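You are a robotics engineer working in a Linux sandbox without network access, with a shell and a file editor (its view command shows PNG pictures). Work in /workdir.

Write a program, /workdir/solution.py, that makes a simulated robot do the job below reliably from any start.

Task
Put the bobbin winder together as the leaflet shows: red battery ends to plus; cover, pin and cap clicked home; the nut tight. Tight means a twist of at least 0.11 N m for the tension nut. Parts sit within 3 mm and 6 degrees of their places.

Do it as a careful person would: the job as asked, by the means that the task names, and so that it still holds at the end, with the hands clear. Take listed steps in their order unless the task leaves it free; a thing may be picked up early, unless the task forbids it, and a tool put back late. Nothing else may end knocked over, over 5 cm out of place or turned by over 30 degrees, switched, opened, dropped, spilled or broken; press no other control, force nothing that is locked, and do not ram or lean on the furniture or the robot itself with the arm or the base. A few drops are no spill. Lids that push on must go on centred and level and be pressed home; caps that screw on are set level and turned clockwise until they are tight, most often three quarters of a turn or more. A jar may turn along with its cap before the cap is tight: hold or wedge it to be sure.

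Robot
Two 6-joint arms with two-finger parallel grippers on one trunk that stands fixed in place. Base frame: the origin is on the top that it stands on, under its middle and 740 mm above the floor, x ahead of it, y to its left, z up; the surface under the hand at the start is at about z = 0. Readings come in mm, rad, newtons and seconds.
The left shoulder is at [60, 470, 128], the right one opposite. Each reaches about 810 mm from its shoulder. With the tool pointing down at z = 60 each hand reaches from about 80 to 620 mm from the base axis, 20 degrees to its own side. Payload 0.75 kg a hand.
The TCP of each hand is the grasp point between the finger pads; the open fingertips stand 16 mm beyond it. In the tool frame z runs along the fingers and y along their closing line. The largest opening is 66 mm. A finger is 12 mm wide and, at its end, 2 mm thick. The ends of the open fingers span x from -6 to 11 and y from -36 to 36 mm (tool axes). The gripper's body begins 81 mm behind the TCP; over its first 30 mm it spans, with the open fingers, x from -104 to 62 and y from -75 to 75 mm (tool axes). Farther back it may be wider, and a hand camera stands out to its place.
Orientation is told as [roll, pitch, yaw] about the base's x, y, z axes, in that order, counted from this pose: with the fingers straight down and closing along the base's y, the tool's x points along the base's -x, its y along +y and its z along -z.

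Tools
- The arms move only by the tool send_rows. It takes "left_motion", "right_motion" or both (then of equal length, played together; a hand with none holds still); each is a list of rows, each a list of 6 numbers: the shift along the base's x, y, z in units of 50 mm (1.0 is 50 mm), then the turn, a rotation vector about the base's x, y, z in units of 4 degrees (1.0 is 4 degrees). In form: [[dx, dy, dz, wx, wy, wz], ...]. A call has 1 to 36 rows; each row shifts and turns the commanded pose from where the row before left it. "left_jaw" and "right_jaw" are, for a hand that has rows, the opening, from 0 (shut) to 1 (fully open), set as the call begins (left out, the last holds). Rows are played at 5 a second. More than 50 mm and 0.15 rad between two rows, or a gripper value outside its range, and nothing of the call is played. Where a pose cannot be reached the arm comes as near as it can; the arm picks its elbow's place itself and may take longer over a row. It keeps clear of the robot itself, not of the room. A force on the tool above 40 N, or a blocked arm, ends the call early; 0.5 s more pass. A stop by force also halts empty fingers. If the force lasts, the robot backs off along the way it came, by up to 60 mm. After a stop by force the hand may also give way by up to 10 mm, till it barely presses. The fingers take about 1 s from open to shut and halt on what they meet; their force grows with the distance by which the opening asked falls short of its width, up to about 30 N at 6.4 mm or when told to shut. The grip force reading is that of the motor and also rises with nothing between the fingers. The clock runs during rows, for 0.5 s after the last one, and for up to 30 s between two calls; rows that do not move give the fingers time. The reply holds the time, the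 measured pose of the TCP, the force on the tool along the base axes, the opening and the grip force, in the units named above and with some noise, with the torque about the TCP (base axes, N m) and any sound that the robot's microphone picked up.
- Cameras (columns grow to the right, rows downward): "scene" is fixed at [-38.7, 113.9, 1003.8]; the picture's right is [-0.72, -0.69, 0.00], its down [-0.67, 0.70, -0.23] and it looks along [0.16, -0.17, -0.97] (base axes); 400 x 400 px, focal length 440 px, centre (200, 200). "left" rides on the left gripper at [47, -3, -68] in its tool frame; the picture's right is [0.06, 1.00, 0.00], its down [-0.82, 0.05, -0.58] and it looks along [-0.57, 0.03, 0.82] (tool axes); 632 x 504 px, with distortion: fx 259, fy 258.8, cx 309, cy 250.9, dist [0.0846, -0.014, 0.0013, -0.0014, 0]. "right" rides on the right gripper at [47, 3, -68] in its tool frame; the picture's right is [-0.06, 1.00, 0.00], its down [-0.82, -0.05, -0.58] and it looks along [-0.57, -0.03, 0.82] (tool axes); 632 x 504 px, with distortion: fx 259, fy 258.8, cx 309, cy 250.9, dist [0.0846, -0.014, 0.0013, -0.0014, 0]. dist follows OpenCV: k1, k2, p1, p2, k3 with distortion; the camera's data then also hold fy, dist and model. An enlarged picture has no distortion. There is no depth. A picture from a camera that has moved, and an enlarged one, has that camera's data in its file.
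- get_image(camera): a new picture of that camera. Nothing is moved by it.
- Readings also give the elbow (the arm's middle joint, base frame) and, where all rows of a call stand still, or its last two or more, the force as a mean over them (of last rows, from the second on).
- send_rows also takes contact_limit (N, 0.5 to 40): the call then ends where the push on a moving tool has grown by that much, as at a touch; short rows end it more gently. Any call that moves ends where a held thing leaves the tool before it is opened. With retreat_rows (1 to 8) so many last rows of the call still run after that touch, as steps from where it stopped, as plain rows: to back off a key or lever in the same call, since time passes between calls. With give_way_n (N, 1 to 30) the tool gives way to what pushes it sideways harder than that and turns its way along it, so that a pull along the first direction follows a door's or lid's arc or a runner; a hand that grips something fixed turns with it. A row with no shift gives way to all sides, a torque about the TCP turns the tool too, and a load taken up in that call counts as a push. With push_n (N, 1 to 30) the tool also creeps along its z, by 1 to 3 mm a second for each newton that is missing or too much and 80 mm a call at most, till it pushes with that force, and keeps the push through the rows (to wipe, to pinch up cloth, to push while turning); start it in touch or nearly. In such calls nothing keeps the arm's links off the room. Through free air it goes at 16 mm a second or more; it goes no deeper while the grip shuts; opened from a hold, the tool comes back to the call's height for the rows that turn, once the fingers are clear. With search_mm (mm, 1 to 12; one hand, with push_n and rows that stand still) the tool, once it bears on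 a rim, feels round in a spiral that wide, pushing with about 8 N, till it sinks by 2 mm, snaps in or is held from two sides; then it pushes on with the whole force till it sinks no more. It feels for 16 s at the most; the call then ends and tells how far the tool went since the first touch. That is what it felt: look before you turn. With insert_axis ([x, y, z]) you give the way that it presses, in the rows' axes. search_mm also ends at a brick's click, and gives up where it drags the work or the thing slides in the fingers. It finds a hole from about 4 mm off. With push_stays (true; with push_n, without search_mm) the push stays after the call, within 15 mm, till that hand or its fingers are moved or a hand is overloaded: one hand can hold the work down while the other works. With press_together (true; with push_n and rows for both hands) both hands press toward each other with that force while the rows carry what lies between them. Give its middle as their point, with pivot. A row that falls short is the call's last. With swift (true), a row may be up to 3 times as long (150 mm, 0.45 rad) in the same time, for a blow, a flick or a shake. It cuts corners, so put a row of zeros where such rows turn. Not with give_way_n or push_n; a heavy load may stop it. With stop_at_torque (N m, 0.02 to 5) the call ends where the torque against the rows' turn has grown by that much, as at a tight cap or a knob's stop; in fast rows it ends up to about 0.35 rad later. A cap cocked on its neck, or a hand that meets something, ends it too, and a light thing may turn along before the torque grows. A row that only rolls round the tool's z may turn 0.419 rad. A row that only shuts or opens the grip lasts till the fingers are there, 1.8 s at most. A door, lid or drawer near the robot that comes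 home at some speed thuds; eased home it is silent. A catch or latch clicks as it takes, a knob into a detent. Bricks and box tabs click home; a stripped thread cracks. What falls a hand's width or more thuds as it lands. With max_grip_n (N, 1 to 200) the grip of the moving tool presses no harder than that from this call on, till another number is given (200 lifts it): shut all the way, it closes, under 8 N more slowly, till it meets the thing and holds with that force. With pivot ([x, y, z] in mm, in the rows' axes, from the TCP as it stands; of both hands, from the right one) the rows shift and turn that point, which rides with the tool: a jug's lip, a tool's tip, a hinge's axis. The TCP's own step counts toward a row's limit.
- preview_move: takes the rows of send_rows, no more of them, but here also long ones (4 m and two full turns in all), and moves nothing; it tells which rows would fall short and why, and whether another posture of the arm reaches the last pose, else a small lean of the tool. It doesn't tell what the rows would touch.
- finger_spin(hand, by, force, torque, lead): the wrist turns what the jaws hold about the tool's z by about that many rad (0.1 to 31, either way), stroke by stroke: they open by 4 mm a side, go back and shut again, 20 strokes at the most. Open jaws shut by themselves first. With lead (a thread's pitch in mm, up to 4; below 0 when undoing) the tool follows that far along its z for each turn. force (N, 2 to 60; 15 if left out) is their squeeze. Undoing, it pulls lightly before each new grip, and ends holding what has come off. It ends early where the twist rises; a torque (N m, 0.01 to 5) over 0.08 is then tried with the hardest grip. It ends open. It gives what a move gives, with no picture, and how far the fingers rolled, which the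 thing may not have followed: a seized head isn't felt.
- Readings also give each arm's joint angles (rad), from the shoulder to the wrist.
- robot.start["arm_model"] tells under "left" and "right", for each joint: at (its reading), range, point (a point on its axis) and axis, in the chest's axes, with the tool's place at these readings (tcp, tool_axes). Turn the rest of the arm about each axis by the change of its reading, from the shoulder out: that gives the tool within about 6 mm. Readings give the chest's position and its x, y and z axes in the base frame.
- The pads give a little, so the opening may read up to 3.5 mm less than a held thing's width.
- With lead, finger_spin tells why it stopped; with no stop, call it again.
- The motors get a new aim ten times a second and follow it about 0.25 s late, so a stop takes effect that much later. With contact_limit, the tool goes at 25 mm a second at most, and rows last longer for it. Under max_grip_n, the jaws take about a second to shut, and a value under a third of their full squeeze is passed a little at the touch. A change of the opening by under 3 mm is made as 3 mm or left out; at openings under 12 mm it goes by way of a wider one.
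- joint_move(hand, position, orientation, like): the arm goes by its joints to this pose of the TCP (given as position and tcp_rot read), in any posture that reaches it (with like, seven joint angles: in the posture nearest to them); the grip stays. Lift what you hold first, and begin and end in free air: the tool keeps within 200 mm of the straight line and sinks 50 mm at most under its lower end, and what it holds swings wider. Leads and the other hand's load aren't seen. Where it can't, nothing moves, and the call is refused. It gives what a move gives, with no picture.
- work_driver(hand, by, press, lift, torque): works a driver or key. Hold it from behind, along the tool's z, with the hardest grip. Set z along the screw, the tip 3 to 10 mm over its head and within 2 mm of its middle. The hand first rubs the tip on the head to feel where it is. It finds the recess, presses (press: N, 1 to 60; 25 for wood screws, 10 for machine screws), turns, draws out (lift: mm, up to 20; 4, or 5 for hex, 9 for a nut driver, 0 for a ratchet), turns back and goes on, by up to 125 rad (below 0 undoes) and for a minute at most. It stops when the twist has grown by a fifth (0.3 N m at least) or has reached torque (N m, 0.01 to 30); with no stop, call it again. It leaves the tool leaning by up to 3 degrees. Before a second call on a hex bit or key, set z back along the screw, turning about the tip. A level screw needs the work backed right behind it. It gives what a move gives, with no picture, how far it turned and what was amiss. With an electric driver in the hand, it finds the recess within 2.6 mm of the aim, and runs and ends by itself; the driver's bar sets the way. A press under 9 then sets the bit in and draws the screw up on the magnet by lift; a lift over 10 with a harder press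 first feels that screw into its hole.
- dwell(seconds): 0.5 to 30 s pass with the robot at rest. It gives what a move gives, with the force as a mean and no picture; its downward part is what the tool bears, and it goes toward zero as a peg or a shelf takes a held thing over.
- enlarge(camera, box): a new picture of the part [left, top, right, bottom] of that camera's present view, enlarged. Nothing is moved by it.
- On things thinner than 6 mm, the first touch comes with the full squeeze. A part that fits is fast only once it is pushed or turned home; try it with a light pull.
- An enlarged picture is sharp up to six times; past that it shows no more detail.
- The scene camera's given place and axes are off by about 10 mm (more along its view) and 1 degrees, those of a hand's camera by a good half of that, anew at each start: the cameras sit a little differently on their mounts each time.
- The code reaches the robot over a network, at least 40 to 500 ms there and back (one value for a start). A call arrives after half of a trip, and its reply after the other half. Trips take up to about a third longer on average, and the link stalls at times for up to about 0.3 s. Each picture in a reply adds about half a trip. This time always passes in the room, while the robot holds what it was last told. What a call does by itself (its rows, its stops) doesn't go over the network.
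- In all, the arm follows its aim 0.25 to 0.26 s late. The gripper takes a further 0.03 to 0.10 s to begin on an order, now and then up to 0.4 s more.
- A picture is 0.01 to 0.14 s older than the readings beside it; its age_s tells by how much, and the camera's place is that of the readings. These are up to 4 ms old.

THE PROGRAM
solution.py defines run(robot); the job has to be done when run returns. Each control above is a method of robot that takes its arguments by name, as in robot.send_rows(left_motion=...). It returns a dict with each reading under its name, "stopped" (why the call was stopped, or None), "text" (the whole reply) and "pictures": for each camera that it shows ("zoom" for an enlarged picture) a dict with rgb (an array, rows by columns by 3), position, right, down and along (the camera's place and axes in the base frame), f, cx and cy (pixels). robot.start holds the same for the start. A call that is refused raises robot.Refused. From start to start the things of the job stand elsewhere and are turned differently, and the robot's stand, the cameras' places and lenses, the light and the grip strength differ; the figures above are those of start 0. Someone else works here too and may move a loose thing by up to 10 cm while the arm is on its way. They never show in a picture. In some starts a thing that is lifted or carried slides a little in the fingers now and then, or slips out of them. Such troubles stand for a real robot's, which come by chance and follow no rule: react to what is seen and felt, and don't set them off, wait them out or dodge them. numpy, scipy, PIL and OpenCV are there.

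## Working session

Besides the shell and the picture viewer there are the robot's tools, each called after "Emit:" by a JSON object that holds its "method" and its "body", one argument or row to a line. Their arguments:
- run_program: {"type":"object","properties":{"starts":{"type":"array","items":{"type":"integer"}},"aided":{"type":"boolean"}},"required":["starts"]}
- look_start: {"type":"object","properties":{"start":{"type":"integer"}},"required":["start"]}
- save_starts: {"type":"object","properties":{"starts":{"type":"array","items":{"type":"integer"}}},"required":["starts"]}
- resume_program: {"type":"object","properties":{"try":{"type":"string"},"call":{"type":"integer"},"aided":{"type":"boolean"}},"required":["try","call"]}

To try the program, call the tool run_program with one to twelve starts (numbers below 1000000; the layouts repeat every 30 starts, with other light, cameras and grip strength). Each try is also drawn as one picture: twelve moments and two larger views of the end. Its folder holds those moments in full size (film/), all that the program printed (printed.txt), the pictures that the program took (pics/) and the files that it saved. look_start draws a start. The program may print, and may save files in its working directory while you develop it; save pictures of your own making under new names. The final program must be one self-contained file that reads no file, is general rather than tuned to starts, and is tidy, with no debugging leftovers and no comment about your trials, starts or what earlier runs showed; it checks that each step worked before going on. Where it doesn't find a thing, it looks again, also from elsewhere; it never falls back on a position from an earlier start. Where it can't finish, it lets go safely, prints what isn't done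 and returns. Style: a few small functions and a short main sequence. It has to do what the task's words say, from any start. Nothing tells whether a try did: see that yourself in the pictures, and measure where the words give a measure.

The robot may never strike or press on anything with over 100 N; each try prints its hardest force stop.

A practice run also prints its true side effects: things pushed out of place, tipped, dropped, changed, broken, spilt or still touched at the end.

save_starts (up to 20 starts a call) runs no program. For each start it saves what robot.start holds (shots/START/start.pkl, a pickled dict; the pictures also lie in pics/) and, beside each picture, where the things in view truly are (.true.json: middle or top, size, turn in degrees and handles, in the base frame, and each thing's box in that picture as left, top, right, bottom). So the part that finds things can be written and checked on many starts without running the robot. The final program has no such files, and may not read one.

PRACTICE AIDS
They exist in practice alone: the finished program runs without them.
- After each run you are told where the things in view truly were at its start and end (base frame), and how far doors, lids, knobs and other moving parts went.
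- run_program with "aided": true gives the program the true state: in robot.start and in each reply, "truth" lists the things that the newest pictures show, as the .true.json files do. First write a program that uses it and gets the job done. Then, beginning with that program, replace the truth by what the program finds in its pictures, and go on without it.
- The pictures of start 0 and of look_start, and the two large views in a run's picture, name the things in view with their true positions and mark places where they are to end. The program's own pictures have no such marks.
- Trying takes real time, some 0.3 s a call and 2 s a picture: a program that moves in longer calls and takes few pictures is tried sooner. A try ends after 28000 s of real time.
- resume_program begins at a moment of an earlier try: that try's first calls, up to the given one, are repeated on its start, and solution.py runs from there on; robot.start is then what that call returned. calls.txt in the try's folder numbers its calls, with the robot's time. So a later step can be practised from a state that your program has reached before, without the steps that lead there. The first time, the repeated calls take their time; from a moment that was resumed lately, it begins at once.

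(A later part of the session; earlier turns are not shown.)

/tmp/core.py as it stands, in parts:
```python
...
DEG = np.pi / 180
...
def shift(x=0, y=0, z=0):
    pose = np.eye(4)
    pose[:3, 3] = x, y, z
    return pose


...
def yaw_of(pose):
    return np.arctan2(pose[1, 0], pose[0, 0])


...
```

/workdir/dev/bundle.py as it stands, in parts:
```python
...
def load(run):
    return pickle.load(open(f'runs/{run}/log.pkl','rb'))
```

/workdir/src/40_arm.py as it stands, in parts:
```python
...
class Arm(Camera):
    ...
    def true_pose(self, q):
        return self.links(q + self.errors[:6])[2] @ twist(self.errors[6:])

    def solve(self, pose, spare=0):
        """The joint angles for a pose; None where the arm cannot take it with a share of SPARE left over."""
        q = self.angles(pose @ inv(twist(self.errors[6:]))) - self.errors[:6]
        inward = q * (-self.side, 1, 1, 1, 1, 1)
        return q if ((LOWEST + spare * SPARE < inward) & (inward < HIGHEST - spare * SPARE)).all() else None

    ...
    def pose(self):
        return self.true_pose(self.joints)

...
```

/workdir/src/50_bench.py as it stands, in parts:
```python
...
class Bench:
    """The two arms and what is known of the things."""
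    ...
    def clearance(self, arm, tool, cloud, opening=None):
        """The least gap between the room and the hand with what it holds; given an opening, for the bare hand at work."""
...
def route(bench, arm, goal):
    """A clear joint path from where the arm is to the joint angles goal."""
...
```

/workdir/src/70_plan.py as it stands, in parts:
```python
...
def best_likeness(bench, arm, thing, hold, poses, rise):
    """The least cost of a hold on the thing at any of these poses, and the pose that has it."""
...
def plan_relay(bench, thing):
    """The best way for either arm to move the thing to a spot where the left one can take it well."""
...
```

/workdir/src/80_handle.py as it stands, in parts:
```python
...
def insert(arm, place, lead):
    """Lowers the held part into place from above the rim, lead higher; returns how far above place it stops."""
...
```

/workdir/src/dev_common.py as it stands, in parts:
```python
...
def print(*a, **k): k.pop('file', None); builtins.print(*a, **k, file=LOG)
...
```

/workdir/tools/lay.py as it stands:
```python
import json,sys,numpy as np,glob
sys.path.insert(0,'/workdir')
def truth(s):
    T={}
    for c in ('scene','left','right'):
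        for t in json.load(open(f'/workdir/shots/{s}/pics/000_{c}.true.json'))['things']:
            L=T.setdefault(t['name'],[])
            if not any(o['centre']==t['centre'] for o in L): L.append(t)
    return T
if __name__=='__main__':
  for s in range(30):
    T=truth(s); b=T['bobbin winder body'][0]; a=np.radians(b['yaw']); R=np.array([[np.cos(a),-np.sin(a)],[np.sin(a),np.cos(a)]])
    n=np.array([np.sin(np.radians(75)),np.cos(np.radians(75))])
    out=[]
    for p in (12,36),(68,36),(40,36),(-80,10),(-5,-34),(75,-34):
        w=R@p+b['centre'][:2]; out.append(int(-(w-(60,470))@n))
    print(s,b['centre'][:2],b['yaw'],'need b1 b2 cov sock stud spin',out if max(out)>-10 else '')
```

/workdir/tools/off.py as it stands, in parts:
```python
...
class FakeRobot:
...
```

```bash
cd /workdir; cat tools/mont.py; cat tools/off.py; ls runs/026_start5 | head -150 | tr '\n' ' '; cat runs/026_start5/calls.txt | sed -n '165,185p' | cut -c1-200
```

```text
import sys,cv2,numpy as np
def mont(ims,cols,size=None):
    if size: ims=[cv2.resize(i,size,interpolation=cv2.INTER_AREA if i.shape[1]>size[0] else cv2.INTER_CUBIC) for i in ims]
    h=max(i.shape[0] for i in ims);w=max(i.shape[1] for i in ims)
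    rows=(len(ims)+cols-1)//cols
    o=np.zeros((rows*h,cols*w,3),np.uint8)
    for k,i in enumerate(ims):
        o[k//cols*h:k//cols*h+i.shape[0],k%cols*w:k%cols*w+i.shape[1]]=i
    return o
if __name__=='__main__':
    out=sys.argv[1];cols=int(sys.argv[2]);sc=float(sys.argv[3])
    ims=[cv2.imread(f) for f in sys.argv[4:]]
    ims=[cv2.resize(i,None,fx=sc,fy=sc,interpolation=cv2.INTER_AREA if sc<1 else cv2.INTER_CUBIC) for i in ims]
    cv2.imwrite(out,mont(ims,cols))
import sys,pickle,glob,cv2,numpy as np,os,subprocess
os.system('cat /workdir/src/[0-9]*.py > /tmp/core.py'); sys.path.insert(0,'/tmp')
from core import *
import core
np.set_printoptions(precision=2,suppress=True,linewidth=200)
def unpack(d):
    raw=cv2.imdecode(d['png'],1)
    v=View(dict(rgb=raw,f=d['focal'][0],fy=d['focal'][1],cx=d['centre'][0]+.5,cy=d['centre'][1]+.5,dist=d['dist']))
    v.eye=d['eye']; v.raw=raw; v.joints=d['joints']; v.screens=[([Piece(c,k) for c,k in m],p) for m,p in d['screens']]; return v
def overlay(view, items, label=''):
    im = np.ascontiguousarray(view.raw[..., ::-1]).copy()
    im = (255 * (im / 255.) ** .8).astype(np.uint8)
    for model, pose, col in items:
        rows = outline(view, model, pose, 5)
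        P = apply(pose, rows[:, :3]); ok = view.shows(P)
        for u in view.project(P[ok]): cv2.circle(im, tuple(np.round(u * 8).astype(int)), 5, col, -1, cv2.LINE_AA, 3)
    cv2.putText(im, label, (5, 18), 0, .55, (0, 255, 255), 1, cv2.LINE_AA)
    return im
class FakeRobot:
    def __init__(s,n=0): s.start=pickle.load(open(f'/workdir/shots/{n}/start.pkl','rb'))
calls.txt f001.jpg f001.pkl f002.jpg f002.pkl f003.jpg f003.pkl f004.jpg f004.pkl f005.jpg f005.pkl f006.jpg f006.pkl f007.jpg f007.pkl f008.jpg f008.pkl f009.jpg f009.pkl f010.jpg f010.pkl f011.jpg f011.pkl f012.jpg f012.pkl f013.jpg f013.pkl f014.jpg f014.pkl f015.jpg f015.pkl f016.jpg f016.pkl f017.jpg f017.pkl f018.jpg f018.pkl f019.jpg f019.pkl f020.jpg f020.pkl f021.jpg f021.pkl f022.jpg f022.pkl f023.jpg f023.pkl f024.jpg f024.pkl f025.jpg f025.pkl f026.jpg f026.pkl f027.jpg f027.pkl f028.jpg f028.pkl f029.jpg f029.pkl f030.jpg f030.pkl f031.jpg f031.pkl f032.jpg f032.pkl f033.jpg f033.pkl f034.jpg f034.pkl f035.jpg f035.pkl f036.jpg f036.pkl f037.jpg f037.pkl f038.jpg f038.pkl f039.jpg f039.pkl f040.jpg f040.pkl f041.jpg f041.pkl film film.png log.txt pics printed.txt s0090.pkl s0099.pkl s0120.pkl s0133.pkl s0155.pkl solution.py t001.pkl t002.pkl t003.pkl t004.pkl t005.pkl t006.pkl t007.pkl t008.pkl t009.pkl t010.pkl t011.pkl t012.pkl t013.pkl t014.pkl t015.pkl t016.pkl t017.pkl t018.pkl t019.pkl t020.pkl t021.pkl t022.pkl 165 273.3 s send_rows
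166 275.2 s send_rows
167 277.5 s send_rows
168 281.6 s send_rows
169 282.4 s joint_move
170 282.6 s enlarge
171 284.2 s send_rows
172 285.9 s send_rows
173 287.4 s send_rows
174 288.4 s send_rows
175 289.3 s send_rows
176 291.0 s send_rows
177 293.3 s send_rows
178 298.3 s send_rows
179 299.2 s joint_move
180 303.3 s send_rows
181 304.2 s joint_move
182 304.4 s enlarge
```

```bash
cd /workdir; python tools/mont.py view/a.png 3 0.7 runs/026_start5/f039.jpg runs/026_start5/f040.jpg runs/026_start5/f041.jpg runs/026_start10/f039.jpg runs/026_start10/f040.jpg runs/026_start10/f041.jpg; cat runs/026_start10/printed.txt | head -30
```

```text
[]
failed Setback('the spring is not where it was')
```

View /workdir/view/a.png

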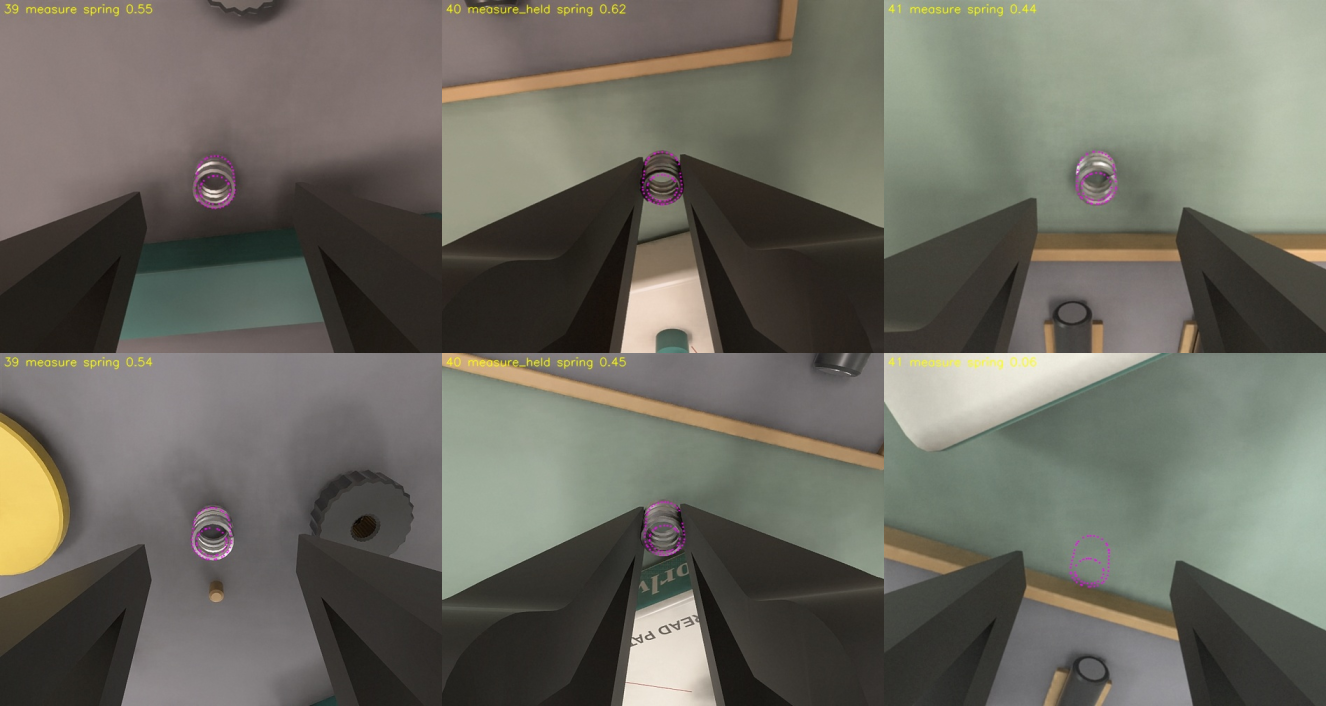

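View /workdir/runs/026_start10/film.png

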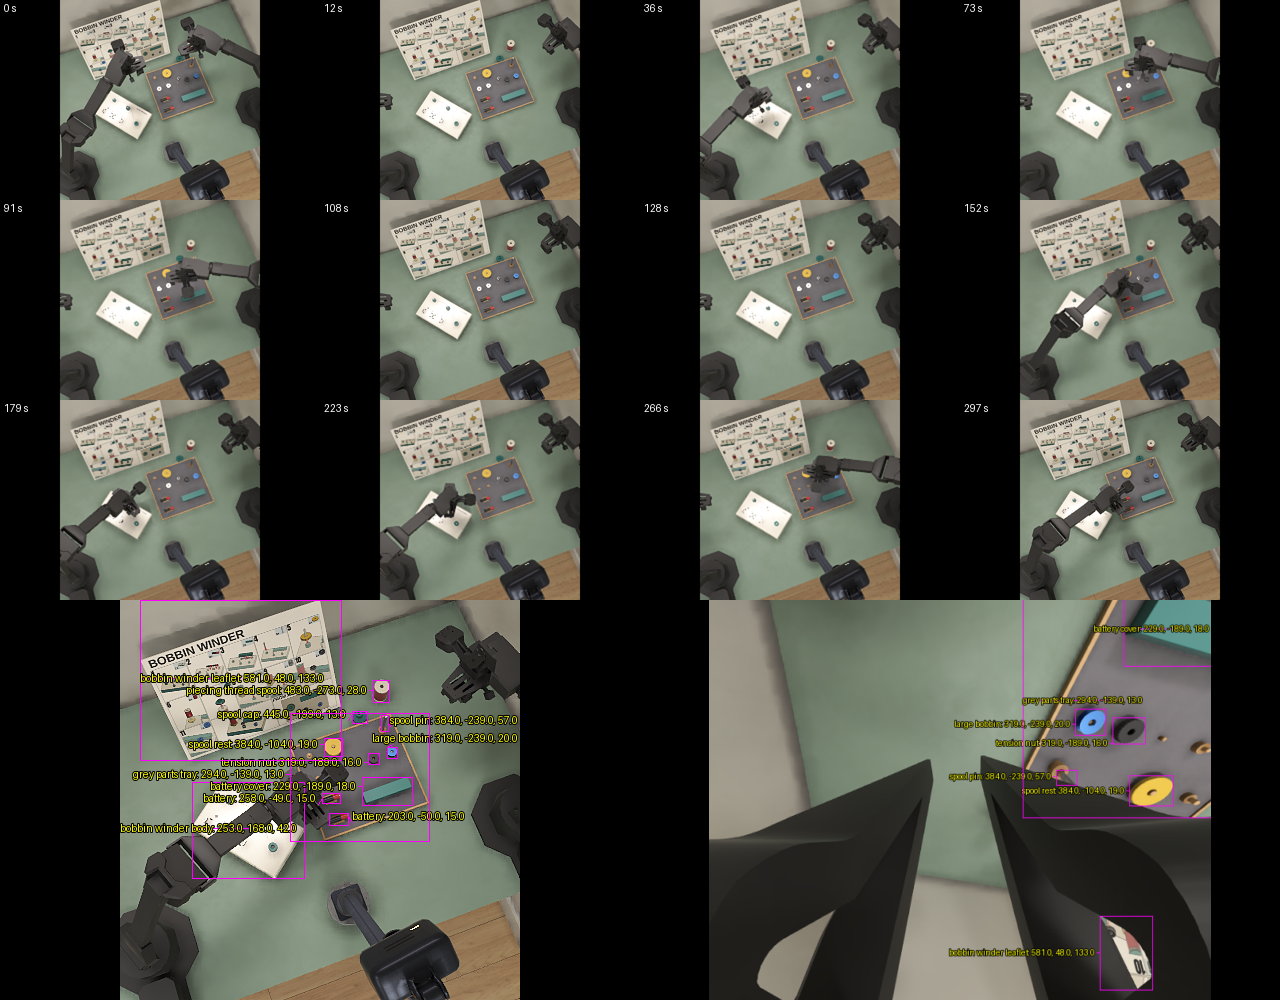

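```bash
cd /workdir; python tools/mont.py view/a.png 3 0.7 runs/026_start5/f03[2-4].jpg runs/026_start5/f03[6-8].jpg
```

```text
(no output)
```

View /workdir/view/a.png

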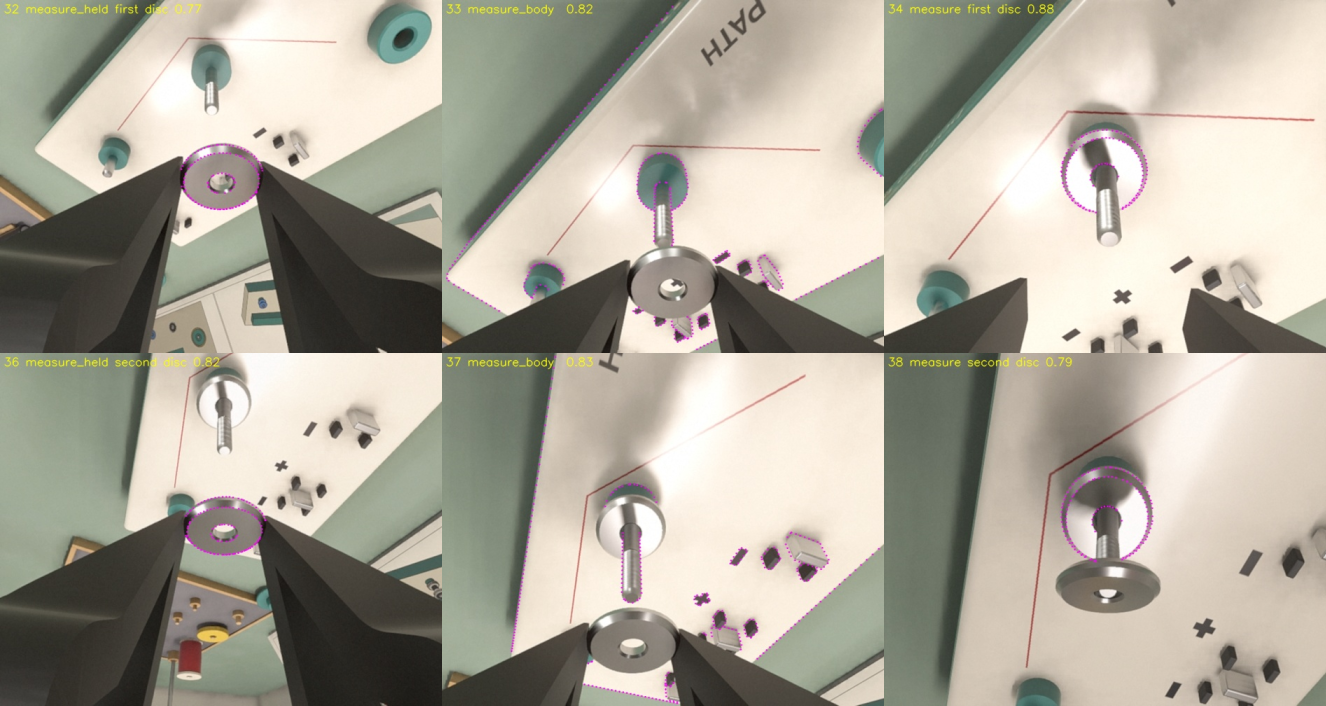

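```bash
cd /workdir; cat /tmp/p1.py; cat > /tmp/r17.py <<'E'
import sys; sys.path.insert(0,'/workdir/tools')
from off import *
def restore(bench, path):
    s = pickle.load(open(path, 'rb')); bench.scene.plain.eye = s['eye']
    for n, (p, seat) in s['things'].items(): bench.things[n].pose, bench.things[n].seat = p, seat
    for a, v in zip((bench.left, bench.right), s['arms']):
        a.errors, a.mount, a.told_mount, a.aim, a.joints, h, a.grip = v; a.held = h and bench.things[h]
b=Bench(FakeRobot(17)); restore(b,'/workdir/runs/026_start17/s0091.pkl')
sp=b.things['spool']; plan=plan_relay(b,sp); arm=plan.arm
print(sp.pose[:3,3], b.leaflet.pose[:3,3], yaw_of(b.leaflet.pose)/DEG)
sp.pose=shift(560.6,-226.9,.8)
g=sp.pose@plan.approach
arm.held=sp; arm.grip=inv(plan.hold); arm.width=36.8
cloud=b.cloud()
for h in 0,6,12,18,24,30,60:
    t=shift(z=h)@g; print(h, arm.solve(t), b.clearance(arm,t,cloud), b.clearance(arm,t,cloud,40))
arm.joints=arm.solve(shift(z=30)@g)
cost,place=best_likeness(b,arm,sp,inv(arm.grip),plan.places,15); print(cost,place[:3,3])
goal=arm.solve(shift(z=40)@place@inv(arm.grip)); print(goal)
for f in np.linspace(0,1,21):
    q=arm.joints+(goal-arm.joints)*f; print(round(f,2), arm.true_pose(q)[:3,3], round(b.clearance(arm,arm.true_pose(q),cloud),1))
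print(len(route(b,arm,goal)))
E
python /tmp/r17.py
```

```text
import sys,time; sys.path.insert(0,'/workdir/tools')
from off import *
from lay import truth
def setup(s):
    b=Bench(FakeRobot(s)); T=truth(s)
    if s<10:
        for k,v in truth(s+30).items(): T.setdefault(k,v)
    P=lambda n: shift(*T[n][0]['centre'][:2])@turn(z=T[n][0]['yaw']*DEG)
    b.body.pose,b.tray.pose,b.leaflet.pose=P('bobbin winder body'),P('grey parts tray'),P('bobbin winder leaflet')
    for n,at in TRAY_PLACES.items(): b.things[n].pose=b.tray.pose@shift(*at)
    for n,tn in ('cover','battery cover'),('spool','piecing thread spool'),('cap','spool cap'),('spring','tension spring'),('nut','tension nut'):
        if tn in T: b.things[n].pose=shift(z=T[tn][0]['centre'][2]-b.things[n].height/2)@P(tn)
    return b
def pitch(p,th): return '' if p is None or p.approach is None else '/%d'%round(np.degrees(np.arccos(min(1,-(th.pose@p.approach)[2,2]))))
if __name__=='__main__':
  for s in map(int,sys.argv[1:]):
    b=setup(s); o=f'{s}:'; t0=time.time()
    for part in b.parts:
        p=plan_fit(b,part); o+=f" {part.name.replace('first ','1').replace('second ','2')[:4]} "
        if p[0]>8:
            th=b.things['spool'] if part.name=='pin' else part
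            r=plan_relay(b,th)
            if r is None: o+='NONE'; part.pose=None; continue
            o+=f"{r.arm.name[0].upper()}{r.cost:.0f}{pitch(r,th)}>"; th.pose=levelled(r.places[0]@np.eye(4),r.places[8 if th.symmetry=='roll' else 0][2,3]) if th.symmetry!='roll' else r.places[8]
            if part.name=='pin':
                r=plan_grip(b,b.right,part,likenesses(part,th.pose),72); o+=f"{r[0]:.0f}{pitch(r,part)}>"; part.pose=th.pose
            p=plan_fit(b,part)
        o+=f"{p[0]:.0f}{pitch(p,part)}"
        part.seat=shift(*SEATS[part.name][0]); b.put(b.body,b.body.pose)
    print(o.replace('/0',''),f'[{time.time()-t0:.0f}s]',flush=True)
[ 562.6  -231.88   -0.1 ] [582.63  34.08   0.  ] -90.99617076251045
0 [0.33 0.73 1.04 0.25 1.35 1.97] 0.7999999999999969 8.106267917977675
6 [0.33 0.73 1.03 0.25 1.37 1.97] 6.799999999999997 7.064378851976073
12 [0.33 0.72 1.02 0.25 1.38 1.97] 11.253219489514493 11.253219489514493
18 [0.33 0.72 1.01 0.25 1.4  1.97] 11.372619351489533 11.372619351489533
24 [0.33 0.71 0.99 0.25 1.42 1.98] 11.330334684183129 11.330334684183129
30 [0.33 0.71 0.98 0.25 1.43 1.98] 11.085676794635617 11.085676794635617
60 [0.33 0.7  0.9  0.24 1.52 2.  ] 10.581534345991258 10.581534345991258
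1.4417772535969475 [326.  48.   0.]
[ 1.07  0.72  0.94  0.01  1.35 -2.75]
0.0 [ 560.6  -230.53   82.99] 11.1
0.05 [ 553.33 -213.9    83.13] -14.2
0.1 [ 545.52 -197.52   83.3 ] -13.2
0.15 [ 537.2  -181.41   83.49] -18.0
0.2 [ 528.37 -165.56   83.7 ] -32.6
0.25 [ 519.07 -149.99   83.95] -30.9
0.3 [ 509.29 -134.7    84.23] -21.8
0.35 [ 499.04 -119.68   84.55] -20.6
0.4 [ 488.34 -104.96   84.9 ] -14.2
0.45 [477.18 -90.52  85.3 ] -6.9
0.5 [465.56 -76.37  85.73] 11.9
0.55 [453.47 -62.53  86.21] 19.6
0.6 [440.92 -49.    86.73] 20.6
0.65 [427.89 -35.79  87.29] 17.4
0.7 [414.39 -22.94  87.89] 16.9
0.75 [400.4  -10.45  88.53] 17.6
0.8 [385.93   1.64  89.21] 19.4
0.85 [370.99  13.3   89.91] 21.3
0.9 [355.59  24.5   90.65] 22.5
0.95 [339.73  35.23  91.41] 25.6
1.0 [323.43  45.43  92.19] 30
55
```

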